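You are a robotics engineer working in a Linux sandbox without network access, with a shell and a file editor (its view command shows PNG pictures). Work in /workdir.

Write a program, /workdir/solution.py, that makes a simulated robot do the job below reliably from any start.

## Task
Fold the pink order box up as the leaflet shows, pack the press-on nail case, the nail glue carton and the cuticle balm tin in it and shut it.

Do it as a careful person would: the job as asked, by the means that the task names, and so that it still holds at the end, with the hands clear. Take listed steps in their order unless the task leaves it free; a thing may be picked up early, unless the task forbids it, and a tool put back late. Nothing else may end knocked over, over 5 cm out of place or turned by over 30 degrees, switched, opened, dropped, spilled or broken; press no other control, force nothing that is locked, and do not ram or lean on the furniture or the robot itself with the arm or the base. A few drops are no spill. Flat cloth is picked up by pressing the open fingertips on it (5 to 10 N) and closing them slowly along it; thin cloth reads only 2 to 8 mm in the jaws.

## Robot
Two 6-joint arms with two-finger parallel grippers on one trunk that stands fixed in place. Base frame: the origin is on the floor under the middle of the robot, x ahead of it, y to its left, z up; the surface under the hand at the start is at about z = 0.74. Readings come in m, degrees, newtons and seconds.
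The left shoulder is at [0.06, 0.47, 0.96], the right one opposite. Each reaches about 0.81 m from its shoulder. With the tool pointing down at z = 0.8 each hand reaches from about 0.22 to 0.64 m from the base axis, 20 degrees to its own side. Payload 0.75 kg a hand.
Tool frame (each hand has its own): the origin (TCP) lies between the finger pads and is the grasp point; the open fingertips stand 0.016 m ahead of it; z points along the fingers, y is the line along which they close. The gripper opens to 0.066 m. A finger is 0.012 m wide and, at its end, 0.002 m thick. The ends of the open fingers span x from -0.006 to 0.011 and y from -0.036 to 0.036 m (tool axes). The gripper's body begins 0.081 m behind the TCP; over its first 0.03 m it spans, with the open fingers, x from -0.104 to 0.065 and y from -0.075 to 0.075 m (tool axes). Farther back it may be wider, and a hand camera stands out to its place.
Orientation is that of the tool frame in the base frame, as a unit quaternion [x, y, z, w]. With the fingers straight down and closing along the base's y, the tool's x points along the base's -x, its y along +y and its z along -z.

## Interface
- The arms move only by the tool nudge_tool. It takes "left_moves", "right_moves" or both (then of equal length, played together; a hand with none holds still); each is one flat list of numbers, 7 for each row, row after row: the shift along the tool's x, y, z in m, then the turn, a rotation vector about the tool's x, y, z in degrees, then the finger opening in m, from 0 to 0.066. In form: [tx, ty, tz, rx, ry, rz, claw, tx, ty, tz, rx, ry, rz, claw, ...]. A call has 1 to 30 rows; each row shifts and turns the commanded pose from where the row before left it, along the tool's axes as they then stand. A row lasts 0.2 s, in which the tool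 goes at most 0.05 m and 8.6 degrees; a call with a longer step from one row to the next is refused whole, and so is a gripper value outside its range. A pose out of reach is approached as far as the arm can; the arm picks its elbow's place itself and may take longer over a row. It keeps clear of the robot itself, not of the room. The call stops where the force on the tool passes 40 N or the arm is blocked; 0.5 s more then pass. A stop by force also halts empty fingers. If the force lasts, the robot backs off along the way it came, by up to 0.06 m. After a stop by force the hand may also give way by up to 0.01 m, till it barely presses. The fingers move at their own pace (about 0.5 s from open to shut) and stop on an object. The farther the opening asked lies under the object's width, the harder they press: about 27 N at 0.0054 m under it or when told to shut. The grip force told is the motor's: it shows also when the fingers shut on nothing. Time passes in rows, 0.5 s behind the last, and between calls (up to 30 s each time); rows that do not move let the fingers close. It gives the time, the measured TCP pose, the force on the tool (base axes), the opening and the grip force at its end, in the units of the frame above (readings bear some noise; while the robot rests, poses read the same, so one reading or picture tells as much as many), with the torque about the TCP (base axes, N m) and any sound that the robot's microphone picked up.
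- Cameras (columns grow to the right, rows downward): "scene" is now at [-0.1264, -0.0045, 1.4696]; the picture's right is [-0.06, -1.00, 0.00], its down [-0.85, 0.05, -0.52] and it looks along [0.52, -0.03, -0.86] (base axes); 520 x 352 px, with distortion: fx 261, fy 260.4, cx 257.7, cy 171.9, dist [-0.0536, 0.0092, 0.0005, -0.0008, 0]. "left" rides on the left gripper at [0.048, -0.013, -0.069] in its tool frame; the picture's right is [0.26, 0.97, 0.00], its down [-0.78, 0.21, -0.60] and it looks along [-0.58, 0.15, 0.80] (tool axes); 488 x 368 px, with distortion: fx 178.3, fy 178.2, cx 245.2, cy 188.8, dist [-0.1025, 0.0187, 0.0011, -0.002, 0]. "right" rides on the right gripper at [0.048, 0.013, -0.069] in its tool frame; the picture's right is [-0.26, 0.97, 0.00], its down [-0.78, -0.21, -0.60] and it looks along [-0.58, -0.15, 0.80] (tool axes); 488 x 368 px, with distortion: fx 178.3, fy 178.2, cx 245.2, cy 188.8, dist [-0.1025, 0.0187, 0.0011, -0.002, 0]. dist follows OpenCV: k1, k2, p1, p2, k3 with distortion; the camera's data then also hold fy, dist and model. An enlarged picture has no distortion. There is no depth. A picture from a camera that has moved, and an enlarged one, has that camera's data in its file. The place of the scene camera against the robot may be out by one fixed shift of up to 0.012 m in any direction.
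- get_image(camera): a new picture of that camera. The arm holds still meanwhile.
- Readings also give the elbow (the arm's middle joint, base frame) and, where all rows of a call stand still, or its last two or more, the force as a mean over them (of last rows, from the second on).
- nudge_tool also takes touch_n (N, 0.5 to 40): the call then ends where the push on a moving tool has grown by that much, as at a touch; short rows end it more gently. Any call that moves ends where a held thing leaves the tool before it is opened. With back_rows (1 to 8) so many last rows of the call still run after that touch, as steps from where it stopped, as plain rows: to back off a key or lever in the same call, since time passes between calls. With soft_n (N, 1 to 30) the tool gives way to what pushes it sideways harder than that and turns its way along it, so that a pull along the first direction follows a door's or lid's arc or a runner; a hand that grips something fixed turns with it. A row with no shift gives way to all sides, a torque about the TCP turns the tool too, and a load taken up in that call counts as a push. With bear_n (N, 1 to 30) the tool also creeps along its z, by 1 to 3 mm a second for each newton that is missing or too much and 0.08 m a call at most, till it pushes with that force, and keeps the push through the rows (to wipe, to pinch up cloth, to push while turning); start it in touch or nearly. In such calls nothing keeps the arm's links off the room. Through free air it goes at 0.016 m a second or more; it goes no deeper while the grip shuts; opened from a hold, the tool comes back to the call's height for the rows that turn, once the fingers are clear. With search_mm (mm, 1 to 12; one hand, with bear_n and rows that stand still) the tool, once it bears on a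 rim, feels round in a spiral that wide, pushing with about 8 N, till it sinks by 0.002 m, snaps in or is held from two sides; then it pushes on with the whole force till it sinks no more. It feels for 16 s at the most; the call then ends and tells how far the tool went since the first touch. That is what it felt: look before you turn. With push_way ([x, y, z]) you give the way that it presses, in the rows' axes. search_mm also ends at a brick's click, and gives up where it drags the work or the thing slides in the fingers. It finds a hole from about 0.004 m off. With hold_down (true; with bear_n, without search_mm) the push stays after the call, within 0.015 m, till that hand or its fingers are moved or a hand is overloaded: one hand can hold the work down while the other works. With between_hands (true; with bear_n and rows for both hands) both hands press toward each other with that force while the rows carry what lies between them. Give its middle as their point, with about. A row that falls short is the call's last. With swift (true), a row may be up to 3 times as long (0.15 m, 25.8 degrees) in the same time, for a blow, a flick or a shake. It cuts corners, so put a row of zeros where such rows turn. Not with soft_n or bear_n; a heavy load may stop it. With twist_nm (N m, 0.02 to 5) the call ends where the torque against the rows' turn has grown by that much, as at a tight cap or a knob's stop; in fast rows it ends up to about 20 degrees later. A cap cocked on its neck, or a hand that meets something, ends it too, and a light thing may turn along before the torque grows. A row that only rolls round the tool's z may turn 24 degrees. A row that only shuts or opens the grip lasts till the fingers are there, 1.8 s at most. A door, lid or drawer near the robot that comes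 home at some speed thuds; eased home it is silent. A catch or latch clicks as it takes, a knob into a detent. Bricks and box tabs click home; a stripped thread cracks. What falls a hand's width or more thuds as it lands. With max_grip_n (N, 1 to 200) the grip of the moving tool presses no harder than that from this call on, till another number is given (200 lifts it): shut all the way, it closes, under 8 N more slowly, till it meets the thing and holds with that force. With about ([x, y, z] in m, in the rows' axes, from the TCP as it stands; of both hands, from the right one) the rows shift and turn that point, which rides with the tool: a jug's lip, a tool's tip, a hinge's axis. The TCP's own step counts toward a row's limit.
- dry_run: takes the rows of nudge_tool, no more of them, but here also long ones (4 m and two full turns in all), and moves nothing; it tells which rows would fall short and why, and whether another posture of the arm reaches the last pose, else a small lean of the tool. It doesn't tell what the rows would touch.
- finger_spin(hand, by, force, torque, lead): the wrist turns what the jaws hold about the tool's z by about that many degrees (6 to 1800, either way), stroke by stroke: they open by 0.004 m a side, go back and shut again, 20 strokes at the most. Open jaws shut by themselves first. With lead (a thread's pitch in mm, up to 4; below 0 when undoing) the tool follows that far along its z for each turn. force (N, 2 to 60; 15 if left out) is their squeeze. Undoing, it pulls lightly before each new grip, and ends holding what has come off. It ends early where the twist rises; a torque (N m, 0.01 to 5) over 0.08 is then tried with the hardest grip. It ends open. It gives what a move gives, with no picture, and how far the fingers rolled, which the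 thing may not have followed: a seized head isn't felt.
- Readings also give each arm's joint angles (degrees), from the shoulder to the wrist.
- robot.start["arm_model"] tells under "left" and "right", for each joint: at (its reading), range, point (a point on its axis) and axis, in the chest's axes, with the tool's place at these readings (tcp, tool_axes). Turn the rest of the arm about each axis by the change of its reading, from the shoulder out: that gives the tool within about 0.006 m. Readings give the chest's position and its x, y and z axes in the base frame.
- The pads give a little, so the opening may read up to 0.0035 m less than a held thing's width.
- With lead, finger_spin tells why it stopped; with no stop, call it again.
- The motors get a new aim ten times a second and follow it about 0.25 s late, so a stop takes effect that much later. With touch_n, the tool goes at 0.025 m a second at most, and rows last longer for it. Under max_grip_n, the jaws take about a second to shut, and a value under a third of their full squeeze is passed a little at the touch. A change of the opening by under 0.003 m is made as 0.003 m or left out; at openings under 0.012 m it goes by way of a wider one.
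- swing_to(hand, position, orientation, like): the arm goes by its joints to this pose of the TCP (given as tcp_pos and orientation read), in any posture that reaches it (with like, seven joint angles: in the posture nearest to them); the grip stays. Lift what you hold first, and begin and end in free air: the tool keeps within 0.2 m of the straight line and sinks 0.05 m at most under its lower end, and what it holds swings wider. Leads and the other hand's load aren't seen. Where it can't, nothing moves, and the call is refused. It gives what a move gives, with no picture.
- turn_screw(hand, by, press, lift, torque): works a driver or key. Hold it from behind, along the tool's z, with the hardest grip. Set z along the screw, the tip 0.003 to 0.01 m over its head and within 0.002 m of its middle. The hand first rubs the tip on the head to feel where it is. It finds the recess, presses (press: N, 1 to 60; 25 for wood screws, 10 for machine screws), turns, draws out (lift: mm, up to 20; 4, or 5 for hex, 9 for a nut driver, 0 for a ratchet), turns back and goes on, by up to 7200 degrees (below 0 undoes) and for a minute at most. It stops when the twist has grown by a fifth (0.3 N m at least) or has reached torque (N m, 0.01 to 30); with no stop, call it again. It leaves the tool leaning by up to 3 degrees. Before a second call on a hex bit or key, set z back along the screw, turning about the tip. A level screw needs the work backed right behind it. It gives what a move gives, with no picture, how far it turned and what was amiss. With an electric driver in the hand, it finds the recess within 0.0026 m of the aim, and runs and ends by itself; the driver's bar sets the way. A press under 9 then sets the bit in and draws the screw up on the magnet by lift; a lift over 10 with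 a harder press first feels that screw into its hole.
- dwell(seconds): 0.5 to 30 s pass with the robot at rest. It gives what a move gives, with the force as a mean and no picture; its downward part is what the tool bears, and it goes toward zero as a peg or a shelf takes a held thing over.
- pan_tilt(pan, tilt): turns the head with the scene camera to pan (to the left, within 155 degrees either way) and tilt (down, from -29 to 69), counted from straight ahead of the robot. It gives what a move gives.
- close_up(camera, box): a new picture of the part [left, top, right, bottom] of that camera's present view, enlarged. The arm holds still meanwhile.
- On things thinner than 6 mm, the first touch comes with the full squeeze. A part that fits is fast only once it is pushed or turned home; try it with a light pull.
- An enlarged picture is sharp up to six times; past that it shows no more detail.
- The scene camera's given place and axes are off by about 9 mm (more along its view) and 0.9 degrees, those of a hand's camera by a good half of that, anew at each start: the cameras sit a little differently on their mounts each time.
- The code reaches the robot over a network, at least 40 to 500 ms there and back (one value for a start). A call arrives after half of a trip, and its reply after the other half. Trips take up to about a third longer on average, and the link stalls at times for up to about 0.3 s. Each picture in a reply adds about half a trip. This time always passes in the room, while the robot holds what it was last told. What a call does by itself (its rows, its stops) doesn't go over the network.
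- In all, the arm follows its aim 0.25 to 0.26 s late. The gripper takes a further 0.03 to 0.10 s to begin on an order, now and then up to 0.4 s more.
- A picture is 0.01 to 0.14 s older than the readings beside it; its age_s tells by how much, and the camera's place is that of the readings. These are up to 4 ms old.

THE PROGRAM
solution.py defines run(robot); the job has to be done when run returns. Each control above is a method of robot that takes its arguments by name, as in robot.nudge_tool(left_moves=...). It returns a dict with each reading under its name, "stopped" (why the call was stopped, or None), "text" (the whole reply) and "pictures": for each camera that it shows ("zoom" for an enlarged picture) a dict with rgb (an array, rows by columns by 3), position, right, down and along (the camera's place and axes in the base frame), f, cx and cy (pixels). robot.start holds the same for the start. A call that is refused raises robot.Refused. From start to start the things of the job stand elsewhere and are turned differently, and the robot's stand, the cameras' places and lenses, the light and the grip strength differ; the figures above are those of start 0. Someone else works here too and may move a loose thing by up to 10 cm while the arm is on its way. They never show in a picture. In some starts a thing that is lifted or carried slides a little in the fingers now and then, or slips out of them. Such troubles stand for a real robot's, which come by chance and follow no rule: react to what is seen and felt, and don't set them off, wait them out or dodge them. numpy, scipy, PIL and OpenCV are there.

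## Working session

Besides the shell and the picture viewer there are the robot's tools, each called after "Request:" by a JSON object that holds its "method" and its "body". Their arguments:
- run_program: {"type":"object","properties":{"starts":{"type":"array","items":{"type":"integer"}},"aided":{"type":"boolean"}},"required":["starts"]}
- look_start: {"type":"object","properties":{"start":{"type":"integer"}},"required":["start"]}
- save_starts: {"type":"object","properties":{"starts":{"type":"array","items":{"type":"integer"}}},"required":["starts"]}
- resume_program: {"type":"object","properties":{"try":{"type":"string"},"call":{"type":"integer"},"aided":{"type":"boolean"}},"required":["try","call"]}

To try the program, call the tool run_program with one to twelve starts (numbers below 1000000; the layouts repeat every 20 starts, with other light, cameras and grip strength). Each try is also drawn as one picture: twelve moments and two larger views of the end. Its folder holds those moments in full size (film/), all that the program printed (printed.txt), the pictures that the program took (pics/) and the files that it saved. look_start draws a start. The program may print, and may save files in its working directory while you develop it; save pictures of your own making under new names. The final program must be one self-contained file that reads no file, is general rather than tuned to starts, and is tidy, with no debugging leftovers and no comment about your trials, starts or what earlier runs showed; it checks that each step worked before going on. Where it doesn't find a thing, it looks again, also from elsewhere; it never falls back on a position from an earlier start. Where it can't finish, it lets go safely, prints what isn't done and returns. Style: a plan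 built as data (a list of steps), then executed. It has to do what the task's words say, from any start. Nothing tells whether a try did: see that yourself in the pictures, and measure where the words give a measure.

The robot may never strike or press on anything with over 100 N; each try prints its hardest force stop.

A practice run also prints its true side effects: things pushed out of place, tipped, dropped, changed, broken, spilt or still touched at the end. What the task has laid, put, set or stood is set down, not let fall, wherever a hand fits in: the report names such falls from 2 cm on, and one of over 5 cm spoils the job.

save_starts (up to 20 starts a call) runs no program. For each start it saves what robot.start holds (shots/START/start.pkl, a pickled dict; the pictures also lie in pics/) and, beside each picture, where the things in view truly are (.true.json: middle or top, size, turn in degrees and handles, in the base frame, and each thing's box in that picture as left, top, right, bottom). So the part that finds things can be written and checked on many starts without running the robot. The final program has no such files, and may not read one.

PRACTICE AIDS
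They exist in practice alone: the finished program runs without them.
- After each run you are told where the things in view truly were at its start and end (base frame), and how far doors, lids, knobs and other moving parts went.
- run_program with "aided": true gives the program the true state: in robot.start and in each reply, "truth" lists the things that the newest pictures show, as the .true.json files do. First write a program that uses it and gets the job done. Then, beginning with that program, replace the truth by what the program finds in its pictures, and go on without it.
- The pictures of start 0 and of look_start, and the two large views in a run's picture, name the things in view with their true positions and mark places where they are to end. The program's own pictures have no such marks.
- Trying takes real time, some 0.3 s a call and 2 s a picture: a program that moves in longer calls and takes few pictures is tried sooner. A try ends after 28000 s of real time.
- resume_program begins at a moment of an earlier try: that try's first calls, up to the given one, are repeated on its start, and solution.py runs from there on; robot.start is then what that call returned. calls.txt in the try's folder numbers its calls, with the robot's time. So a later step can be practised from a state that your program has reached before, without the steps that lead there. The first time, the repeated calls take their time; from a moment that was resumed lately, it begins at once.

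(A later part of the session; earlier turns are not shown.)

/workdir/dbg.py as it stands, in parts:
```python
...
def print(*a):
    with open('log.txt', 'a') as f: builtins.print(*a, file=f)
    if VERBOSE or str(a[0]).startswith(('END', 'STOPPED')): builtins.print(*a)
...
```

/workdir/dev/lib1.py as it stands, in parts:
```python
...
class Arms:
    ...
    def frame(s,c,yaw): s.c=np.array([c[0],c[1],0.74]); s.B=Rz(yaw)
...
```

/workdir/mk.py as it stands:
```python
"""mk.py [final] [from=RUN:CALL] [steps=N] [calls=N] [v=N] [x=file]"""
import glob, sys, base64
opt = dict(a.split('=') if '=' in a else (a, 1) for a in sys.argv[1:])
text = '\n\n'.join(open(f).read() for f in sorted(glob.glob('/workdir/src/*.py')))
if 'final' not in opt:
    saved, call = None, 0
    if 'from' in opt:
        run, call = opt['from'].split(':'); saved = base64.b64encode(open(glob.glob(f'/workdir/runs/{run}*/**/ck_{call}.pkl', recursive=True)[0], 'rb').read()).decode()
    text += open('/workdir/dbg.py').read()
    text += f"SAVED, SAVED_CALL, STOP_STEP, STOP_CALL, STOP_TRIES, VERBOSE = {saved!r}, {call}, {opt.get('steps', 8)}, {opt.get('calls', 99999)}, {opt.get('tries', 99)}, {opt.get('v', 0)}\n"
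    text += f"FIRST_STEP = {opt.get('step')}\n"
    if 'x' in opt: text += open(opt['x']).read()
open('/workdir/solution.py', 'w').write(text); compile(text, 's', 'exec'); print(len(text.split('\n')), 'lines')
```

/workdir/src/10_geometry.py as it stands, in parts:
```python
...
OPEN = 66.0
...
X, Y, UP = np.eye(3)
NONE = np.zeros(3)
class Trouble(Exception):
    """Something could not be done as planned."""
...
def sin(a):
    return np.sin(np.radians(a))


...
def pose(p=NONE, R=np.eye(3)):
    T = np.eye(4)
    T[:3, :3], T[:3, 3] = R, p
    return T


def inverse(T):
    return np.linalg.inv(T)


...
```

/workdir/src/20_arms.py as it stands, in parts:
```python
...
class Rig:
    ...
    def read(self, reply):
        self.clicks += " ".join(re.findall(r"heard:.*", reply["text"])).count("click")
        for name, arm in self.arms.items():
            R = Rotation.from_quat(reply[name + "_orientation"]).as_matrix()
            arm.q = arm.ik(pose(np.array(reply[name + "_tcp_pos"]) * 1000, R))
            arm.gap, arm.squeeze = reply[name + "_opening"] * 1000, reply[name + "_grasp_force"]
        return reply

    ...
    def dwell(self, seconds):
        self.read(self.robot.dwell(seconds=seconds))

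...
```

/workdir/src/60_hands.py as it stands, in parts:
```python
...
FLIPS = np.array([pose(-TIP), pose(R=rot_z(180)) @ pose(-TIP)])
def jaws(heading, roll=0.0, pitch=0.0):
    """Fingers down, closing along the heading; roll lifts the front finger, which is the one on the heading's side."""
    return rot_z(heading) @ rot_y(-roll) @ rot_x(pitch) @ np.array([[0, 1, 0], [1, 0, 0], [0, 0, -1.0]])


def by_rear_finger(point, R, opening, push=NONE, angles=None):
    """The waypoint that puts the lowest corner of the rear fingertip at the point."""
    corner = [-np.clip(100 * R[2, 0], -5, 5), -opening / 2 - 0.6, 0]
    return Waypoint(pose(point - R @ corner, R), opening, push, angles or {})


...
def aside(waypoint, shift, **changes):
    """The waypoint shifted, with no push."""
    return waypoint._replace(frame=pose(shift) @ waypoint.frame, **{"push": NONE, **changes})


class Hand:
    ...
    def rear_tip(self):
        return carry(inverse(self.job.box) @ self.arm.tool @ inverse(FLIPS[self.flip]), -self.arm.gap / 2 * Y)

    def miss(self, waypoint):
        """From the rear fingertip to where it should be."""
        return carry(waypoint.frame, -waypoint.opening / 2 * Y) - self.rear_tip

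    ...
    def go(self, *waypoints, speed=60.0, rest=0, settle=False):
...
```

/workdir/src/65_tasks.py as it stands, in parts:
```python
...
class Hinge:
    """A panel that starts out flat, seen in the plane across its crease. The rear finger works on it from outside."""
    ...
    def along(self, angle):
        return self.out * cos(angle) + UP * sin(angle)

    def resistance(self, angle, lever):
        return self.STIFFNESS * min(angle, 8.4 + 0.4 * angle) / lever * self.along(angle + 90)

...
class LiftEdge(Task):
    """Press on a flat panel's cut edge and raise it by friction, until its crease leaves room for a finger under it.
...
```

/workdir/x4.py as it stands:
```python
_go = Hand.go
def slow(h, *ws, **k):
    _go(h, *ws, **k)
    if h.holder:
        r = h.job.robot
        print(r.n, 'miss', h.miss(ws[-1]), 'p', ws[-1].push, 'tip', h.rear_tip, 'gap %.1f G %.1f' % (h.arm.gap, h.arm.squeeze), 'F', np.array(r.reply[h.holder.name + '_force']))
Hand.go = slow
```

```bash
cd /workdir && cat src/30_box.py | sed -n 1,109p; sed -n 1,60p src/45_room.py
```

```text
# ---------------------------------------------------------------- the box

CARD = 3.0
SIDE_X, WALL_Y, EAR_Y, WALL = 81.5, 66.6, 63.2, 47.1
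WING_X, FLAP_Y, EDGE_Y = 77.0, 236.5, 274.9
INNER_Y, INNER_EDGE_Y = -120.4, -163.8

Panel = namedtuple("Panel", "parent at axis outline edges")


def _panels():
    """The flat blank. Of the edges of each outline, c marks the cut ones and - the creases."""
    def both(*half):
        return [*half, *((-x, y) for x, y in half[::-1])]

    panels = {
        "base": Panel(None, (0, 0), X, both((81.5, -66.6), (81.5, 66.6)), "----"),
        "front": Panel("base", (0, -66.6), -X, both((81.5, -113.6), (81.5, -66.6)), "c-c-"),
        "top": Panel("front", (0, -113.6), -X, both((78.6, -120.4), (78.6, -113.6)), "c-c-"),
        "inner": Panel("top", (0, -120.4), -X,
                       both((27, -163.8), (29, -166.9), (60, -166.9), (62, -163.8), (76.1, -163.8), (78.6, -120.4)), "ccccc-cccccc"),
        "back": Panel("base", (0, 66.6), X, both((81.5, 66.6), (81.5, 113.7)), "c-c-"),
        "lid": Panel("back", (0, 113.7), X, both((77, 113.7), (77, 236.5)), "----"),
        "flap": Panel("lid", (0, 236.5), X, both((71.2, 236.5), (60.8, 274.9)), "ccc-")}
    for side, s in SIDES.items():
        for name, parent, at, axis, outline, edges in (
                ("side", "base", (81.5, 0), -s * Y, [(81.5, -63.2), (128.7, -63.2), (128.7, 63.2), (81.5, 63.2)], "-c--"),
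                ("front ear", side + " side", (0, -63.2), -X,
                 [(83.2, -121.8), (117, -121.8), (126.8, -101), (126.8, -63.2), (83.2, -63.2)], "ccc-c"),
                ("back ear", side + " side", (0, 63.2), X,
                 [(83.2, 63.2), (126.6, 63.2), (126.6, 98), (117, 116.5), (83.2, 116.5)], "-cccc"),
                ("wing", "lid", (77, 0), -s * Y,
                 [(77, 119), (87, 122.5), (97, 131.6), (108, 148), (115.6, 163), (115.6, 215.2), (77, 229.3)], "cccccc-")):
            panels[f"{side} {name}"] = Panel(parent, (s * at[0], at[1]), axis, [(s * x, y) for x, y in outline], edges)
    return panels


PANELS = _panels()
CREASES = list(PANELS)[1:]


def panel_poses(angles):
    """For each panel the motion that takes it from the flat blank to where it is."""
    poses = {"base": np.eye(4)}
    for name in CREASES:
        panel = PANELS[name]
        poses[name] = poses[panel.parent] @ about([*panel.at, CARD / 2], panel.axis, angles.get(name, 0.0))
    return poses


def on_panel(angles, name, x, y, z=CARD / 2):
    """Where a point of the flat blank has got to."""
    return carry(panel_poses(angles)[name], [x, y, z])


def carried_by(name):
    """A panel and those that turn with it."""
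    names = [name]
    for other in CREASES:
        if PANELS[other].parent in names:
            names.append(other)
    return names


def _edge_samples(step=6.0):
    """Points along all edges, half way through the card: their panel, place, outward normal and whether it is cut."""
    rows = []
    for k, panel in enumerate(PANELS.values()):
        outline = np.array([(x, y, CARD / 2) for x, y in panel.outline])
        for a, b, kind in zip(outline, np.roll(outline, -1, 0), panel.edges):
            length, normal = np.linalg.norm(b - a), np.cross(unit(b - a), UP)
            count = int((length - 2) / step)
            rows += [(k, a + (b - a) * (2 + (i + 0.5) / count * (length - 4)) / length,
                      normal * np.sign(normal @ (a - outline.mean(0))), kind == "c") for i in range(count)]
    return [np.array(column) for column in zip(*rows)]


def _panel_chart():
    chart = np.full((2 * CHART_MIDDLE, 2 * CHART_MIDDLE), -1, np.int16)
    for k, panel in enumerate(PANELS.values()):
        cv2.fillPoly(chart, [np.round((np.array(panel.outline) + CHART_MIDDLE)[:, ::-1] * 16).astype(np.int32)], k, shift=4)
    return chart


def panel_at(points):
    """The number of the panel at each point of the flat blank, or -1."""
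    cell = np.clip(points[..., :2] + CHART_MIDDLE + 0.5, 0, 2 * CHART_MIDDLE - 1).astype(np.int16)
    return PANEL_CHART[cell[..., 0], cell[..., 1]]


CHART_MIDDLE = 300
PANEL_CHART = _panel_chart()
EDGE_PANEL, EDGE_POINT, EDGE_OUT, EDGE_CUT = _edge_samples()
ON_RIM = EDGE_CUT & (panel_at(EDGE_POINT + 4 * EDGE_OUT) < 0) & (panel_at(EDGE_POINT + 9 * EDGE_OUT) < 0)
RIM_POINTS, RIM_NORMALS = EDGE_POINT[ON_RIM] + CARD / 2 * UP, EDGE_OUT[ON_RIM]
FACE_POINT = grid(np.arange(-120, 121, 20), np.arange(-150, 271, 20), [CARD / 2])
CARD_POINT = np.vstack([EDGE_POINT[::2], FACE_POINT[panel_at(FACE_POINT) >= 0]])
CARD_PANEL = np.r_[EDGE_PANEL[::2], panel_at(FACE_POINT)[panel_at(FACE_POINT) >= 0]]


def card_points(angles):
    """Points all over the card, in the box's axes."""
    poses = np.array(list(panel_poses(angles).values()))[CARD_PANEL]
    return np.einsum("nij,nj->ni", poses[:, :3, :3], CARD_POINT) + poses[:, :3, 3]


def raised_points(angles):
    points = card_points(angles)
    return points[points[:, 2] > 8]
# ---------------------------------------------------------------- room for the hands and the box

BODY_BLOCKS = np.array([((-30, 26), (-75, 75), (-100, -76)), ((-28, 26), (-28, 28), (-225, -100)),
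                        ((-114, -60), (-22, 22), (-138, -95)), ((-60, -28), (-14, 14), (-135, -112)),
                        ((26, 66), (-24, 24), (-90, -68))], float)
FINGER_BLOCKS = np.array([((-2, 10), (0, 4), (6, 15.5)), ((-6, 13), (0, 9), (-4, 6)), ((-12, 16), (0, 14), (-15, -4)),
                          ((-20, 18), (0, 21), (-45, -15)), ((-25, 22), (0, 26), (-81, -45))], float)
FIELD_CORNER, FIELD_CELL = np.array([-168.0, -150.0, -264.0], np.float32), 3.0


def _distance_field(blocks):
    cells = (grid(*3 * [np.arange(110)]) * FIELD_CELL + FIELD_CORNER).astype(np.float32)
    field = np.full(len(cells), 60.0, np.float32)
    for block in blocks:
        d = np.abs(cells - block.mean(1)) - np.ptp(block, axis=1) / 2
        field = np.minimum(field, np.linalg.norm(np.maximum(d, 0), axis=1) + np.minimum(d.max(1), 0))
    return field.reshape(110, 110, 110)


def _block_points(blocks, step):
    return np.vstack([grid(*(steps(low, high, step) for low, high in block)) for block in blocks])


BODY_FIELD, FINGER_FIELD = _distance_field(BODY_BLOCKS), _distance_field(FINGER_BLOCKS)
BODY_POINTS = _block_points(BODY_BLOCKS, 60)
FINGER_POINTS = np.vstack([grid(block[0], block[1, 1:], block[2, 1:]) for block in FINGER_BLOCKS])
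BODY_CORNERS = np.vstack([grid([-30, 26], [-75, 75], [-76]), grid([-114], [-22, 22], [-138, -95]), grid([66], [-24, 24], [-68])])


def hand_points(opening):
    """Points all over the gripper, in its own axes."""
    finger = FINGER_POINTS + opening / 2 * Y
    return np.vstack([BODY_POINTS, finger, finger * [1, -1, 1]])


def hand_gap(tools, points, opening=None):
    """For each tool pose, the gripper's distance from the nearest of the points; without an opening, its body's."""
    def nearest(field, local):
        cell = np.clip((local - FIELD_CORNER) / FIELD_CELL + 0.5, 0, len(field) - 1).astype(np.int16)
        return field[cell[..., 0], cell[..., 1], cell[..., 2]].min(-1, initial=60)

    local = carry(inverse(tools).astype(np.float32), points)
    gap = nearest(BODY_FIELD, local)
    if opening is None:
        return gap
    local[..., 1] = np.abs(local[..., 1]) - opening / 2
    return np.minimum(gap, nearest(FINGER_FIELD, local))


def plate_gap(points):
    """Distance of each point from the robot's own plate."""
    return np.maximum(points[..., 0] - PLATE_X, points[..., 2] - PLATE_TOP)


class Ground:
    """A map of what is not bare table. A patch with pink print on it is the leaflet and stands tall; the rest is low."""

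    CELL, HIDDEN_X = 5.0, 235.0
    XS, YS = np.arange(0, 900, CELL), np.arange(-800, 800, CELL)
```

```bash
cd /workdir && cat > x5.py <<'E'
ROLL0 = 6.0
def beside(self, height=0.0, push=NONE, roll=None):
    point = self.at + (self.length + 7) * self.out + (height - 1.3) * UP
    return by_rear_finger(point, jaws(self.heading + 180, ROLL0 if roll is None else roll, self.pitch), OPEN, push)
def on_edge(self, angle, squeeze):
    point = self.at + (self.length + 0.6) * self.along(angle) - 1.2 * self.along(angle + 90)
    push = self.resistance(angle, self.length) - squeeze * self.along(0.7 * angle)
    return by_rear_finger(point, jaws(self.heading + 180, np.interp(angle, [20, 45], [ROLL0, 9]), self.pitch), 58.0, push)
Hinge.beside, Hinge.on_edge = beside, on_edge
_perf = LiftEdge.perform
def perf(self, hand, pitch):
    hinge = self.hinge(pitch)
    for roll in (9, 6, 4, 2.4, 0):
        _go(hand, hinge.beside(8, roll=roll), settle=True)
        w = hinge.beside(0, -6 * UP, roll=roll); _go(hand, w, speed=30, rest=2)
        R = (inverse(hand.job.box) @ hand.arm.tool @ inverse(FLIPS[hand.flip]))[:3, :3]
        print('roll', roll, 'miss', hand.miss(w), 'read roll', np.degrees(np.arcsin(R[2, 1])).round(1), 'want', np.degrees(np.arcsin(w.frame[2, 1])).round(1))
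    _perf(self, hand, pitch)
LiftEdge.perform = perf
E
cat x4.py x5.py > x2.py; python3 mk.py from=095_start26:57 calls=58 v=1 x=x2.py
```

```text
2362 lines
```

Request:
{"method": "resume_program", "body": {"try": "095_start26", "call": 57, "aided": true}}

```text
start 26: the program ran to its end; ended at 246 s after 63 calls; force stops 1, the hardest at 52 N; side effects: none; picture: runs/098_start26/film.png
truly, at the start (base frame, m): pink order box middle [0.316, -0.151, 0.741], turned -138.0 degrees; press-on nail case middle [0.505, 0.005, 0.756], turned -137.0 degrees; pink order box inside top [0.318, -0.152, 0.743], turned -138.0 degrees; nail glue carton middle [0.451, 0.064, 0.756], turned -137.0 degrees; cuticle balm tin middle [0.4, 0.119, 0.756], turned -137.0 degrees; order board middle [0.451, 0.064, 0.744], turned -137.0 degrees; pink order box left front ear middle [0.333, -0.012, 0.741], turned to -0.0 degrees (shut 90.0, open 0.0); pink order box back wall middle [0.377, -0.218, 0.741], turned to -0.0 degrees (shut 90.0, open 0.0); pink order box lid middle [0.433, -0.282, 0.741], turned to -0.0 degrees (shut 90.0, open 0.0); pink order box right back ear middle [0.298, -0.288, 0.741], turned to 0.0 degrees (shut 90.0, open 0.0); pink order box left back ear middle [0.454, -0.148, 0.741], turned to 0.0 degrees (shut 90.0, open 0.0); pink order box right lid wing middle [0.365, -0.347, 0.741], turned to 0.0 degrees (shut 90.0, open 0.0); pink order box left lid wing middle [0.506, -0.221, 0.741], turned to 0.0 degrees (shut 90.0, open 0.0); pink order box lid flap middle [0.487, -0.342, 0.741], turned to 0.0 degrees (shut 90.0, open 0.0); pink order box inner wall middle [0.221, -0.044, 0.741], turned to 0.0 degrees (shut 90.0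, open 0.0); pink order box right side middle [0.238, -0.221, 0.741], turned to -0.0 degrees (shut 90.0, open 0.0)
truly, at the end (base frame, m): pink order box middle [0.319, -0.147, 0.742], turned -138.0 degrees; press-on nail case middle [0.505, 0.005, 0.756], turned -137.0 degrees; pink order box inside top [0.32, -0.148, 0.743], turned -138.0 degrees; nail glue carton middle [0.451, 0.064, 0.756], turned -137.0 degrees; cuticle balm tin middle [0.4, 0.119, 0.756], turned -137.0 degrees; pink order box right lid wing middle [0.368, -0.343, 0.742], turned to 0.0 degrees (shut 90.0, open 0.0); pink order box right back ear middle [0.301, -0.284, 0.742], turned to 0.0 degrees (shut 90.0, open 0.0); pink order box right side middle [0.241, -0.217, 0.742], turned to 0.0 degrees (shut 90.0, open 0.0); pink order box lid middle [0.436, -0.277, 0.742], turned to 0.0 degrees (shut 90.0, open 0.0); pink order box back wall middle [0.379, -0.214, 0.742], turned to -0.0 degrees (shut 90.0, open 0.0); pink order box lid flap middle [0.49, -0.337, 0.741], turned to -0.0 degrees (shut 90.0, open 0.0); order box leaflet middle [0.636, -0.415, 0.873], turned -133.0 degrees; pink order box left lid wing middle [0.508, -0.216, 0.742], turned to -0.0 degrees (shut 90.0, open 0.0); pink order box left back ear middle [0.457, -0.143, 0.742], turned to 0.0 degrees (shut 90.0, open 0.0); pink order box front wall middle [0.258, -0.08, 0.742], turned to 0.0 degrees (shut 90.0, open 0.0); pink order box left side middle [0.397, -0.077, 0.742], turned to 0.0 degrees (shut 90.0, open 0.0)
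truly, parts that move: pink order box left front ear turns from 90 (shut) to 0 (open) degrees: -0 at the start, -0 to -0 on the way, 0 at the end; pink order box back wall turns from 90 (shut) to 0 (open) degrees: -0 at the start, -0 to -0 on the way, -0 at the end; pink order box lid turns from 90 (shut) to 0 (open) degrees: -0 at the start, -0 to -0 on the way, 0 at the end; pink order box right back ear turns from 90 (shut) to 0 (open) degrees: 0 at the start, 0 to 0 on the way, 0 at the end; pink order box left back ear turns from 90 (shut) to 0 (open) degrees: 0 at the start, 0 to 0 on the way, 0 at the end; pink order box right lid wing turns from 90 (shut) to 0 (open) degrees: 0 at the start, 0 to 0 on the way, 0 at the end; pink order box left lid wing turns from 90 (shut) to 0 (open) degrees: 0 at the start, 0 to 0 on the way, -0 at the end; pink order box lid flap turns from 90 (shut) to 0 (open) degrees: 0 at the start, 0 to 0 on the way, -0 at the end
@57 t0 left side's edge: L(24,)1 m20 hold [55.  0.  3.] lean 24 cpu 1
  see 59 [0.99] mv 0 err [-0.1  0.1  0. ] 
  see 66 [0.94] mv 2 err [-0.2  0.   0. ] 
roll 9 miss [ 0.3  1.8 -0.9] read roll 9.5 want 9.0
roll 6 miss [ 1.8  0.5 -1.3] read roll 5.6 want 6.0
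roll 4 miss [ 1.   0.1 -1.3] read roll 4.0 want 4.0
roll 2.4 miss [ 1.1  1.6 -1.3] read roll 2.2 want 2.4
roll 0 miss [ 0.4  0.1 -3.5] read roll -0.2 want 0.0
100 miss [ 0.7 -0.5 -0.1] p [0. 0. 0.] tip [-136.     5.1   10.4] gap 66.0 G 0.1 F [-4.5 -5.8 28.6]
101 miss [ 1.7  0.4 -1.3] p [-0. -0. -6.] tip [-136.9    4.2    3.6] gap 66.0 G 0.0 F [-4.  -5.  27.8]
102 miss [ 1.8 -0.2  0.3] p [ 8. -0. -2.] tip [-130.6    4.8    3.4] gap 59.7 G 4.6 F [ -9.5 -10.8  33.3]
103 miss [ 1.9 -0.2  0.1] p [ 7.4 -0.   0. ] tip [-130.7    4.8    3.5] gap 59.5 G 3.5 F [ -9.1 -11.2  31.8]
104 miss [ 1.8 -0.4 -0. ] p [ 7.9 -0.   0.1] tip [-130.6    5.     3.7] gap 59.8 G 5.6 F [-11.4 -10.5  31.3]
105 miss [ 1.9 -0.   2.4] p [ 6.3 -0.   0.1] tip [-130.7    4.6    4.2] gap 59.5 G 3.9 F [ -7.3 -10.2  34. ]
106 miss [ 2.3 -0.4  4.8] p [ 6.5 -0.   0.7] tip [-130.8    5.     5.3] gap 59.5 G 3.9 F [ -6.4 -10.6  33.5]
107 miss [ 2.5 -0.2  4.6] p [ 6.7 -0.   1.9] tip [-130.9    4.8    6.5] gap 59.5 G 3.9 F [-10.2 -13.1  33.5]
108 miss [ 2.4 -1.7  2.3] p [ 7.  -0.   3.1] tip [-130.6    6.3   10. ] gap 59.9 G 5.1 F [ -9.1 -11.4  33.5]
109 miss [-34.1  -0.2  -9.6] p [ 6.3 -0.   3.8] tip [-93.5   4.8  25.4] gap 58.2 G 0.0 F [ -8.8 -11.4  33.3]
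   # 110 ['stopped in row 1 (right hand): the force on the tool passed its limit at 52 N (the readings are from after the stop); the commanded pose is now the measured one']
Trouble with the left side's edge: a move was stopped: stopped in row 1 (right hand): the force on the tool passed its limit at 52 N (the readings are from after the stop); the commanded pose is now the measured one.
  see 120 [0.94] mv 4 err [0.1 0.1 0. ] ls -1/0
STOPPED debug stop step 0 call 120
```

```bash
cd /workdir && for d in runs/0[789]*; do f=$d/log.txt; [ -f $f ] || f=$d/printed.txt; n=$(grep -c "^@.*side's edge" $f 2>/dev/null); [ "$n" != "0" -a -n "$n" ] && echo "$d: $(grep "^@.*side's edge" $f | sed -E 's/^@[0-9]+ t[0-9]+ (.).*edge: (.\([-0-9]+).*/\1\2/' | tr '\n' ' ')"; done
```

```text
runs/088_start0: rR(0 lR(-16 lR(-8 
runs/088_start1: lL(24 lR(-24 rR(24 
runs/088_start19: lL(0 rR(0 
runs/088_start3: lL(24 lL(24 lR(-16 rR(16 
runs/092_start20: rR(0 lR(-16 lR(-8 
runs/092_start21: lL(24 lL(24 lR(-24 rR(24 
runs/092_start22: lR(0 rR(24 
runs/092_start39: lL(0 lL(-8 rR(0 rR(0 rR(-8 rR(-8 rR(16 rR(-16 
runs/093_start39: rR(0 
runs/095_start23: lL(24 lL(16 lR(-8 rR(24 
runs/095_start24: lR(-8 lR(-16 lR(-16 rR(24 rR(24 rR(16 
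runs/095_start26: lL(24 lL(24 lL(24 lL(24 lL(24 lL(24 rR(24 lR(0 lR(-16 
runs/095_start59: lL(0 rR(0 
runs/096_start26: lL(24 
runs/097_start26: lL(24 
runs/098_start26: lL(24 
```

```bash
cd /workdir && grep -n -A16 "^class LiftSide" runs/092_start20/solution.py | head -5; awk '/^class LiftSide/,/^class RaiseSide/' runs/092_start20/solution.py; awk '/    def on_edge/,/def behind/' runs/092_start20/solution.py
```

```text
1196:class LiftSide(LiftEdge):
1197-    def __init__(self, job, side):
1198-        super().__init__(side + " side's edge", job)
1199-        self.side, self.outcome, self.chains = side, {side + " side": 17.0}, [{side + " side": (0, 40)}]
1200-        self.holds = holds_on_flat(np.outer([15, -10, -35, -55], [SIDES[side], 0]))
class LiftSide(LiftEdge):
    def __init__(self, job, side):
        super().__init__(side + " side's edge", job)
        self.side, self.outcome, self.chains = side, {side + " side": 17.0}, [{side + " side": (0, 40)}]
        self.holds = holds_on_flat(np.outer([15, -10, -35, -55], [SIDES[side], 0]))

    def hinge(self, pitch):
        return side_hinge(self.side, pitch)


class RaiseSide(Task):
    def on_edge(self, angle, squeeze):
        point = self.at + (self.length + 0.6) * self.along(angle) - 1.2 * self.along(angle + 90)
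        push = self.resistance(angle, self.length) - squeeze * self.along(0.7 * angle)
        return by_rear_finger(point, jaws(self.heading + 180, np.interp(angle, [20, 45], [2.4, 9]), self.pitch), 58.0, push)

    def behind(self, angle, overlap=10.0):
```

```bash
cd /workdir && cat > x6.py <<'E'
def side_now(h, name='left side'):
    r = h.job.robot; r.truth = {}; r.get_image(camera=h.arm.name)
    t = r.truth.get('pink order box ' + name)
    return t['now'] if t else np.nan
def perf(self, hand, pitch):
    def rep(tag):
        a = side_now(hand, self.side + ' side'); t = hand.rear_tip
        print(f'  {tag} side {a:.1f} slip {t[2] - z0[0] - 47.1 * sin(a):.1f} tip', t - [0, 0, z0[0]], 'G', hand.arm.squeeze)
    z0 = [0]
    def prep(P, pitch=pitch):
        hinge = self.hinge(pitch)
        hand.go(hinge.beside(8), settle=True)
        hand.go(hinge.beside(0, -6 * UP), speed=30, rest=1)
        hinge.at = hinge.at - np.clip(hand.miss(hinge.beside())[2], -4, 4) * UP
        z0[0] = hand.rear_tip[2]
        t = hinge.on_edge(0, P); hand.go(t._replace(push=t.push - 2 * UP), speed=30, rest=3); rep('touch')
        return hinge
    def up(w, f): return w._replace(push=w.push + f * UP)
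    def done(hinge): hand.go(aside(hinge.on_edge(10, 0), 4 * hinge.out, opening=OPEN))
    TESTS(hand, prep, rep, up, done)
    raise Trouble('bench')
LiftEdge.perform = perf
def TESTS(hand, prep, rep, up, done):
    P = 6
    print('fast'); h = prep(P); hand.go(up(h.on_edge(10, P), 4), speed=60, rest=2); rep('up')
    for k in range(3): hand.rig.dwell(3); rep('wait')
    done(h)
    print('slow'); h = prep(P)
    for a, f in ((0, 2), (2, 4), (4, 4), (6, 4), (8, 4), (10, 4)): hand.go(up(h.on_edge(a, P), f), speed=10, rest=1); rep('up')
    for dy in (2, 4, 6, 0, -4):
        w = up(h.on_edge(10, P), 4); hand.go(w._replace(frame=pose([0, dy, 0]) @ w.frame), speed=10, rest=1); rep('dy %d' % dy)
    done(h)
E
python3 mk.py from=095_start26:57 calls=58 v=1 x=x6.py
```

```text
2368 lines
```

Request:
{"method": "resume_program", "body": {"try": "095_start26", "call": 57, "aided": true}}

```text
start 26: the program ran to its end; ended at 245 s after 66 calls; force stops 0; side effects: none; picture: runs/099_start26/film.png
truly, at the start (base frame, m): pink order box middle [0.316, -0.151, 0.741], turned -138.0 degrees; press-on nail case middle [0.505, 0.005, 0.756], turned -137.0 degrees; pink order box inside top [0.318, -0.152, 0.743], turned -138.0 degrees; nail glue carton middle [0.451, 0.064, 0.756], turned -137.0 degrees; cuticle balm tin middle [0.4, 0.119, 0.756], turned -137.0 degrees; order board middle [0.451, 0.064, 0.744], turned -137.0 degrees; pink order box left front ear middle [0.333, -0.012, 0.741], turned to -0.0 degrees (shut 90.0, open 0.0); pink order box back wall middle [0.377, -0.218, 0.741], turned to -0.0 degrees (shut 90.0, open 0.0); pink order box lid middle [0.433, -0.282, 0.741], turned to -0.0 degrees (shut 90.0, open 0.0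); pink order box right back ear middle [0.298, -0.288, 0.741], turned to 0.0 degrees (shut 90.0, open 0.0); pink order box left back ear middle [0.454, -0.148, 0.741], turned to 0.0 degrees (shut 90.0, open 0.0); pink order box right lid wing middle [0.365, -0.347, 0.741], turned to 0.0 degrees (shut 90.0, open 0.0); pink order box left lid wing middle [0.506, -0.221, 0.741], turned to 0.0 degrees (shut 90.0, open 0.0); pink order box lid flap middle [0.487, -0.342, 0.741], turned to 0.0 degrees (shut 90.0, open 0.0); pink order box inner wall middle [0.221, -0.044, 0.741], turned to 0.0 degrees (shut 90.0, open 0.0); pink order box right side middle [0.238, -0.221, 0.741], turned to -0.0 degrees (shut 90.0, open 0.0)
truly, at the end (base frame, m): pink order box middle [0.318, -0.149, 0.742], turned -139.0 degrees; press-on nail case middle [0.505, 0.005, 0.756], turned -137.0 degrees; pink order box inside top [0.319, -0.151, 0.743], turned -139.0 degrees; nail glue carton middle [0.451, 0.064, 0.756], turned -137.0 degrees; cuticle balm tin middle [0.4, 0.119, 0.756], turned -137.0 degrees; pink order box right lid wing middle [0.365, -0.345, 0.742], turned to 0.0 degrees (shut 90.0, open 0.0); pink order box right back ear middle [0.299, -0.286, 0.742], turned to 0.0 degrees (shut 90.0, open 0.0); pink order box right side middle [0.239, -0.219, 0.742], turned to 0.0 degrees (shut 90.0, open 0.0); pink order box lid middle [0.434, -0.281, 0.742], turned to -0.0 degrees (shut 90.0, open 0.0); pink order box back wall middle [0.378, -0.217, 0.742], turned to 0.0 degrees (shut 90.0, open 0.0); pink order box lid flap middle [0.488, -0.341, 0.741], turned to 0.0 degrees (shut 90.0, open 0.0); order box leaflet middle [0.636, -0.415, 0.873], turned -133.0 degrees; pink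 order box left lid wing middle [0.507, -0.22, 0.742], turned to -0.0 degrees (shut 90.0, open 0.0); pink order box left back ear middle [0.456, -0.147, 0.742], turned to 0.0 degrees (shut 90.0, open 0.0); pink order box front wall middle [0.258, -0.082, 0.742], turned to 0.0 degrees (shut 90.0, open 0.0); pink order box left side middle [0.397, -0.08, 0.742], turned to 0.1 degrees (shut 90.0, open 0.0)
truly, parts that move: pink order box left front ear turns from 90 (shut) to 0 (open) degrees: -0 at the start, -0 to -0 on the way, 0 at the end; pink order box back wall turns from 90 (shut) to 0 (open) degrees: -0 at the start, -0 to -0 on the way, 0 at the end; pink order box lid turns from 90 (shut) to 0 (open) degrees: -0 at the start, -0 to -0 on the way, -0 at the end; pink order box right back ear turns from 90 (shut) to 0 (open) degrees: 0 at the start, 0 to 0 on the way, 0 at the end; pink order box left back ear turns from 90 (shut) to 0 (open) degrees: 0 at the start, 0 to 0 on the way, 0 at the end; pink order box right lid wing turns from 90 (shut) to 0 (open) degrees: 0 at the start, 0 to 0 on the way, 0 at the end; pink order box left lid wing turns from 90 (shut) to 0 (open) degrees: 0 at the start, 0 to 0 on the way, -0 at the end; pink order box lid flap turns from 90 (shut) to 0 (open) degrees: 0 at the start, 0 to 0 on the way, 0 at the end
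@57 t0 left side's edge: L(24,)1 m18 hold [55.  0.  3.] lean 14 cpu 1
  see 59 [0.96] mv 0 err [-0.1  0.1  0. ] 
  see 65 [0.97] mv 1 err [-0.2  0.2  0. ] 
fast
  touch side -0.0 slip -0.0 tip [-128.7    5.6   -0. ] G 1.9
  up side 5.8 slip -0.0 tip [-128.4    5.7    4.7] G 4.2
  wait side 7.3 slip 0.1 tip [-128.4    5.8    6.1] G 4.0
  wait side 8.6 slip 0.2 tip [-128.2    5.9    7.2] G 4.0
  wait side 9.9 slip 0.2 tip [-128.2    6.3    8.3] G 4.1
slow
  touch side 0.0 slip 0.0 tip [-129.2    3.3    0. ] G 1.9
  up side 0.3 slip 0.1 tip [-129.3    3.2    0.3] G 3.5
  up side 2.8 slip 0.2 tip [-129.3    3.9    2.5] G 4.4
  up side 4.6 slip 0.0 tip [-129.1    4.7    3.8] G 4.7
  up side 5.5 slip 0.0 tip [-128.9    4.6    4.6] G 4.0
  up side 8.2 slip 0.1 tip [-129.     4.7    6.9] G 4.1
  up side 10.0 slip 0.1 tip [-128.5    4.6    8.3] G 3.6
  dy 2 side 0.1 slip 18.9 tip [-86.9   4.7  19. ] G 0.1
  dy 4 side 0.1 slip 24.9 tip [-86.1   9.8  25. ] G 0.1
  dy 6 side 0.1 slip 25.0 tip [-86.   10.   25.1] G 0.1
  dy 0 side 0.1 slip 15.6 tip [-87.    1.2  15.7] G 0.1
  dy -4 side 0.1 slip 15.9 tip [-88.2  -1.3  16. ] G 0.1
Trouble with the left side's edge: bench.
  see 123 [0.96] mv 3 err [-0.1  0.1  0. ] ls -1/0
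STOPPED debug stop step 0 call 123
```

```bash
cd /workdir && python3 - <<'E'
s=open('x6.py').read()
s=s[:s.index('def TESTS')]+'''def TESTS(hand, prep, rep, up, done):
    P = 6
    def raise_(pitch=24):
        h = prep(P, pitch); hand.go(up(h.on_edge(10, P), 4), speed=60, rest=2); hand.rig.dwell(2); rep('up'); return h
    for pitch in (24, 12):
        print('mu', pitch); h = raise_(pitch)
        for p in (4, 3, 2, 1, 0.5, 0, -0.5, -1):
            hand.go(up(h.on_edge(10, p), 3), speed=10, rest=3); rep('P %.1f' % p)
            if hand.arm.squeeze < 0.3: break
        done(h)
    for sign in (1, -1):
        print('fy'); h = raise_()
        for fy in (1, 2, 3, 4, 6, 8, 10):
            w = up(h.on_edge(10, P), 3); hand.go(w._replace(push=w.push + sign * fy * Y), speed=10, rest=2); rep('fy %d' % (sign * fy))
            if hand.arm.squeeze < 0.3: break
        done(h)
'''
open('x6.py','w').write(s)
E
python3 mk.py from=095_start26:57 calls=58 v=1 x=x6.py
```

```text
2374 lines
```

Request:
{"method": "resume_program", "body": {"try": "095_start26", "call": 57, "aided": true}}

```text
start 26: the program ran to its end; ended at 216 s after 36 calls; force stops 0; side effects: none; picture: runs/100_start26/film.png
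truly, at the start (base frame, m): pink order box middle [0.316, -0.151, 0.741], turned -138.0 degrees; press-on nail case middle [0.505, 0.005, 0.756], turned -137.0 degrees; pink order box inside top [0.318, -0.152, 0.743], turned -138.0 degrees; nail glue carton middle [0.451, 0.064, 0.756], turned -137.0 degrees; cuticle balm tin middle [0.4, 0.119, 0.756], turned -137.0 degrees; order board middle [0.451, 0.064, 0.744], turned -137.0 degrees; pink order box left front ear middle [0.333, -0.012, 0.741], turned to -0.0 degrees (shut 90.0, open 0.0); pink order box back wall middle [0.377, -0.218, 0.741], turned to -0.0 degrees (shut 90.0, open 0.0); pink order box lid middle [0.433, -0.282, 0.741], turned to -0.0 degrees (shut 90.0, open 0.0); pink order box right back ear middle [0.298, -0.288, 0.741], turned to 0.0 degrees (shut 90.0, open 0.0); pink order box left back ear middle [0.454, -0.148, 0.741], turned to 0.0 degrees (shut 90.0, open 0.0); pink order box right lid wing middle [0.365, -0.347, 0.741], turned to 0.0 degrees (shut 90.0, open 0.0); pink order box left lid wing middle [0.506, -0.221, 0.741], turned to 0.0 degrees (shut 90.0, open 0.0); pink order box lid flap middle [0.487, -0.342, 0.741], turned to 0.0 degrees (shut 90.0, open 0.0); pink order box inner wall middle [0.221, -0.044, 0.741], turned to 0.0 degrees (shut 90.0, open 0.0); pink order box right side middle [0.238, -0.221, 0.741], turned to -0.0 degrees (shut 90.0, open 0.0)
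truly, at the end (base frame, m): pink order box middle [0.317, -0.15, 0.742], turned -138.0 degrees; press-on nail case middle [0.505, 0.005, 0.756], turned -137.0 degrees; pink order box inside top [0.319, -0.151, 0.743], turned -138.0 degrees; nail glue carton middle [0.451, 0.064, 0.756], turned -137.0 degrees; cuticle balm tin middle [0.4, 0.119, 0.756], turned -137.0 degrees; pink order box right lid wing middle [0.365, -0.346, 0.742], turned to 0.0 degrees (shut 90.0, open 0.0); pink order box right back ear middle [0.299, -0.286, 0.742], turned to 0.0 degrees (shut 90.0, open 0.0); pink order box right side middle [0.239, -0.22, 0.742], turned to 0.0 degrees (shut 90.0, open 0.0); pink order box lid middle [0.434, -0.281, 0.742], turned to -0.0 degrees (shut 90.0, open 0.0); pink order box back wall middle [0.378, -0.217, 0.742], turned to 0.0 degrees (shut 90.0, open 0.0); pink order box lid flap middle [0.488, -0.341, 0.741], turned to -0.0 degrees (shut 90.0, open 0.0); order box leaflet middle [0.636, -0.415, 0.873], turned -133.0 degrees; pink order box left lid wing middle [0.507, -0.22, 0.742], turned to -0.0 degrees (shut 90.0, open 0.0); pink order box left back ear middle [0.456, -0.147, 0.742], turned to 0.0 degrees (shut 90.0, open 0.0); pink order box front wall middle [0.257, -0.082, 0.742], turned to 0.0 degrees (shut 90.0, open 0.0); pink order box left side middle [0.396, -0.08, 0.741], turned to -0.0 degrees (shut 90.0, open 0.0)
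truly, parts that move: pink order box left front ear turns from 90 (shut) to 0 (open) degrees: -0 at the start, -0 to -0 on the way, 0 at the end; pink order box back wall turns from 90 (shut) to 0 (open) degrees: -0 at the start, -0 to -0 on the way, 0 at the end; pink order box lid turns from 90 (shut) to 0 (open) degrees: -0 at the start, -0 to -0 on the way, -0 at the end; pink order box right back ear turns from 90 (shut) to 0 (open) degrees: 0 at the start, 0 to 0 on the way, 0 at the end; pink order box left back ear turns from 90 (shut) to 0 (open) degrees: 0 at the start, 0 to 0 on the way, 0 at the end; pink order box right lid wing turns from 90 (shut) to 0 (open) degrees: 0 at the start, 0 to 0 on the way, 0 at the end; pink order box left lid wing turns from 90 (shut) to 0 (open) degrees: 0 at the start, 0 to 0 on the way, -0 at the end; pink order box lid flap turns from 90 (shut) to 0 (open) degrees: 0 at the start, 0 to 0 on the way, -0 at the end
@57 t0 left side's edge: L(24,)1 m18 hold [55.  0.  3.] lean 14 cpu 1
  see 59 [0.96] mv 0 err [-0.1  0.1 -0. ] 
  see 65 [0.97] mv 1 err [-0.1  0.3  0. ] 
mu 24
  touch side -0.0 slip -0.2 tip [-128.8    5.4   -0.2] G 4.3
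  up side 7.3 slip -0.2 tip [-128.7    6.6    5.8] G 3.9
  P 4.0 side 9.6 slip 0.0 tip [-128.6    6.3    7.9] G 2.4
  P 3.0 side 9.6 slip 0.8 tip [-128.7    7.2    8.7] G 1.9
  P 2.0 side -0.0 slip 10.4 tip [-110.5    5.3   10.4] G 0.0
mu 12
Trouble with the left side's edge: the left hand cannot reach [392. -81. 767.].
  see 93 [0.96] mv 2 err [-0. -0. -0.] ls -1/-0
STOPPED debug stop step 0 call 93
```

```bash
cd /workdir && python3 - <<'E'
s=open('x6.py').read()
s=s[:s.index('def TESTS')]+'''def TESTS(hand, prep, rep, up, done):
    P = 8
    def raise_(pitch=24):
        h = prep(P, pitch); hand.go(up(h.on_edge(10, P), 4), speed=60, rest=2); hand.rig.dwell(2); rep('up'); return h
    for pitch in (0, -16):
        print('mu', pitch); h = raise_(pitch)
        for p in (5, 3, 1, 0, -1, -2, -3, -4):
            hand.go(up(h.on_edge(10, p), 3), speed=10, rest=3); rep('P %.1f' % p)
            if hand.arm.squeeze < 0.3: break
        done(h)
    for pitch in (0, -16):
        print('fy', pitch); h = raise_(pitch)
        for fy in (1, 2, 3, 4, 5, 6, 8):
            w = up(h.on_edge(10, P), 3); hand.go(w._replace(push=w.push + fy * Y), speed=10, rest=2); rep('fy %d' % fy)
            if hand.arm.squeeze < 0.3: break
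        done(h)
'''
open('x6.py','w').write(s)
E
python3 mk.py from=095_start26:331 calls=332 v=1 x=x6.py
```

```text
2374 lines
```

Request:
{"method": "resume_program", "body": {"try": "095_start26", "call": 331, "aided": true}}

```text
start 26: the program ran to its end; ended at 805 s after 83 calls; force stops 2, the hardest at 46 N; side effects: none; picture: runs/101_start26/film.png
truly, at the start (base frame, m): pink order box middle [0.316, -0.151, 0.741], turned -138.0 degrees; press-on nail case middle [0.505, 0.005, 0.756], turned -137.0 degrees; pink order box inside top [0.318, -0.152, 0.743], turned -138.0 degrees; nail glue carton middle [0.451, 0.064, 0.756], turned -137.0 degrees; cuticle balm tin middle [0.4, 0.119, 0.756], turned -137.0 degrees; order board middle [0.451, 0.064, 0.744], turned -137.0 degrees; pink order box left front ear middle [0.333, -0.012, 0.741], turned to -0.0 degrees (shut 90.0, open 0.0); pink order box back wall middle [0.377, -0.218, 0.741], turned to -0.0 degrees (shut 90.0, open 0.0); pink order box lid middle [0.433, -0.282, 0.741], turned to -0.0 degrees (shut 90.0, open 0.0); pink order box right back ear middle [0.298, -0.288, 0.741], turned to 0.0 degrees (shut 90.0, open 0.0); pink order box left back ear middle [0.454, -0.148, 0.741], turned to 0.0 degrees (shut 90.0, open 0.0); pink order box right lid wing middle [0.365, -0.347, 0.741], turned to 0.0 degrees (shut 90.0, open 0.0); pink order box left lid wing middle [0.506, -0.221, 0.741], turned to 0.0 degrees (shut 90.0, open 0.0); pink order box lid flap middle [0.487, -0.342, 0.741], turned to 0.0 degrees (shut 90.0, open 0.0); pink order box inner wall middle [0.221, -0.044, 0.741], turned to 0.0 degrees (shut 90.0, open 0.0); pink order box right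 side middle [0.238, -0.221, 0.741], turned to -0.0 degrees (shut 90.0, open 0.0)
truly, at the end (base frame, m): pink order box middle [0.36, -0.133, 0.742], turned -138.0 degrees; press-on nail case middle [0.503, 0.002, 0.756], turned -139.0 degrees; pink order box inside top [0.361, -0.134, 0.743], turned -138.0 degrees; nail glue carton middle [0.45, 0.062, 0.756], turned -139.0 degrees; cuticle balm tin middle [0.4, 0.118, 0.756], turned -139.0 degrees; pink order box right back ear middle [0.342, -0.268, 0.75], turned to 0.0 degrees (shut 90.0, open 0.0); pink order box right lid wing middle [0.407, -0.329, 0.742], turned to 0.0 degrees (shut 90.0, open 0.0); pink order box right side middle [0.283, -0.201, 0.75], turned to 22.2 degrees (shut 90.0, open 0.0); pink order box lid middle [0.476, -0.264, 0.742], turned to -0.0 degrees (shut 90.0, open 0.0); pink order box back wall middle [0.42, -0.2, 0.742], turned to 0.0 degrees (shut 90.0, open 0.0); pink order box lid flap middle [0.53, -0.324, 0.741], turned to 0.0 degrees (shut 90.0, open 0.0); pink order box right front ear middle [0.221, -0.132, 0.75], turned to -1.1 degrees (shut 90.0, open 0.0); order box leaflet middle [0.636, -0.415, 0.873], turned -133.0 degrees; pink order box left lid wing middle [0.549, -0.203, 0.742], turned to 0.0 degrees (shut 90.0, open 0.0); pink order box front wall middle [0.3, -0.065, 0.742], turned to 0.1 degrees (shut 90.0, open 0.0); pink order box left back ear middle [0.498, -0.13, 0.742], turned to 0.0 degrees (shut 90.0, open 0.0)
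truly, parts that move: pink order box left front ear turns from 90 (shut) to 0 (open) degrees: -0 at the start, -0 to -0 on the way, 0 at the end; pink order box back wall turns from 90 (shut) to 0 (open) degrees: -0 at the start, -0 to -0 on the way, 0 at the end; pink order box lid turns from 90 (shut) to 0 (open) degrees: -0 at the start, -0 to -0 on the way, -0 at the end; pink order box right back ear turns from 90 (shut) to 0 (open) degrees: 0 at the start, 0 to 0 on the way, 0 at the end; pink order box left back ear turns from 90 (shut) to 0 (open) degrees: 0 at the start, 0 to 0 on the way, 0 at the end; pink order box right lid wing turns from 90 (shut) to 0 (open) degrees: 0 at the start, 0 to 0 on the way, 0 at the end; pink order box left lid wing turns from 90 (shut) to 0 (open) degrees: 0 at the start, 0 to 0 on the way, 0 at the end; pink order box lid flap turns from 90 (shut) to 0 (open) degrees: 0 at the start, 0 to 0 on the way, 0 at the end
@331 t0 left side's edge: R(-16,)0 m11 hold [35.  0.  3.] lean 39 cpu 3
  see 334 [0.97] mv 1 err [0.1 0.5 0. ] rs 17/22
  see 343 [0.99] mv 0 err [0.1 0.2 0.1] rs 17/22
mu 0
  touch side 0.6 slip -0.1 tip [-128.2    0.9    0.4] G 3.8
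  up side 6.8 slip -0.1 tip [-124.8    2.     5.5] G 4.2
  P 5.0 side 7.0 slip -0.1 tip [-124.8    1.9    5.6] G 3.3
  P 3.0 side 7.6 slip -0.2 tip [-124.8    2.     6. ] G 2.3
  P 1.0 side 0.3 slip 7.9 tip [-125.4    0.9    8.1] G 0.0
mu -16
  touch side 0.2 slip -5.3 tip [-125.1   -7.    -5.1] G 3.5
  up side -0.0 slip -2.9 tip [-117.7   -7.9   -2.9] G 0.1
  P 5.0 side -0.0 slip -2.4 tip [-117.9   -7.3   -2.4] G 0.1
fy 0
  touch side -0.0 slip -4.7 tip [-123.4   -1.9   -4.7] G 1.4
  up side -0.0 slip -3.2 tip [-116.    -3.6   -3.2] G 0.0
  fy 1 side -0.0 slip -4.1 tip [-115.    -2.1   -4.1] G 0.1
fy -16
  touch side -0.0 slip -4.5 tip [-119.2  -11.4   -4.5] G 0.3
  up side -0.0 slip -2.8 tip [-115.   -13.9   -2.8] G 0.0
  fy 1 side -0.0 slip -2.4 tip [-115.3   -9.8   -2.4] G 0.2
Trouble with the left side's edge: bench.
  see 414 [0.94] mv 4 err [ 0.2 -0.2  0.1] ls -0 rs 17/22
STOPPED debug stop step 0 call 414
```

```bash
cd /workdir && python3 - <<'E'
s=open('x6.py').read()
s=s.replace("def prep(P, pitch=pitch):","def prep(P, pitch=pitch, down=2):").replace("hand.go(hinge.beside(0, -6 * UP), speed=30, rest=1)","hand.go(hinge.beside(0, -max(6, down) * UP), speed=30, rest=3)").replace("t.push - 2 * UP","t.push - down * UP")
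s=s.replace("slip {t[2] - z0[0] - 47.1 * sin(a):.1f} tip', t - [0, 0, z0[0]]","slip {t[2] - z0[0] - 47.1 * sin(a):.2f} tip', t - [0, 0, z0[0]], 'z %.2f' % t[2]")
s=s[:s.index('def TESTS')]+'''def TESTS(hand, prep, rep, up, done):
    P = 8
    for down in (14, 6):
        print('down', down); h = prep(P, down=down)
        w = h.on_edge(0, P)
        for dy in (6, -6, 6, -6):
            hand.go(w._replace(frame=pose([0, dy, 0]) @ w.frame, push=w.push - down * 0.5 * UP + 0.7 * dy * Y), speed=30, rest=2); rep('dy %d' % dy)
        w = h.on_edge(3, P)
        for dy in (0, 3, -3, 3, -3, 3, -3):
            hand.go(w._replace(frame=pose([0, dy, 0]) @ w.frame, push=w.push + 0.5 * dy * Y), speed=30, rest=2); rep('up dy %d' % dy)
            if hand.arm.squeeze < 0.3: break
        done(h)
'''
open('x6.py','w').write(s)
E
python3 mk.py from=095_start26:57 calls=58 v=1 x=x6.py
```

```text
2370 lines
```

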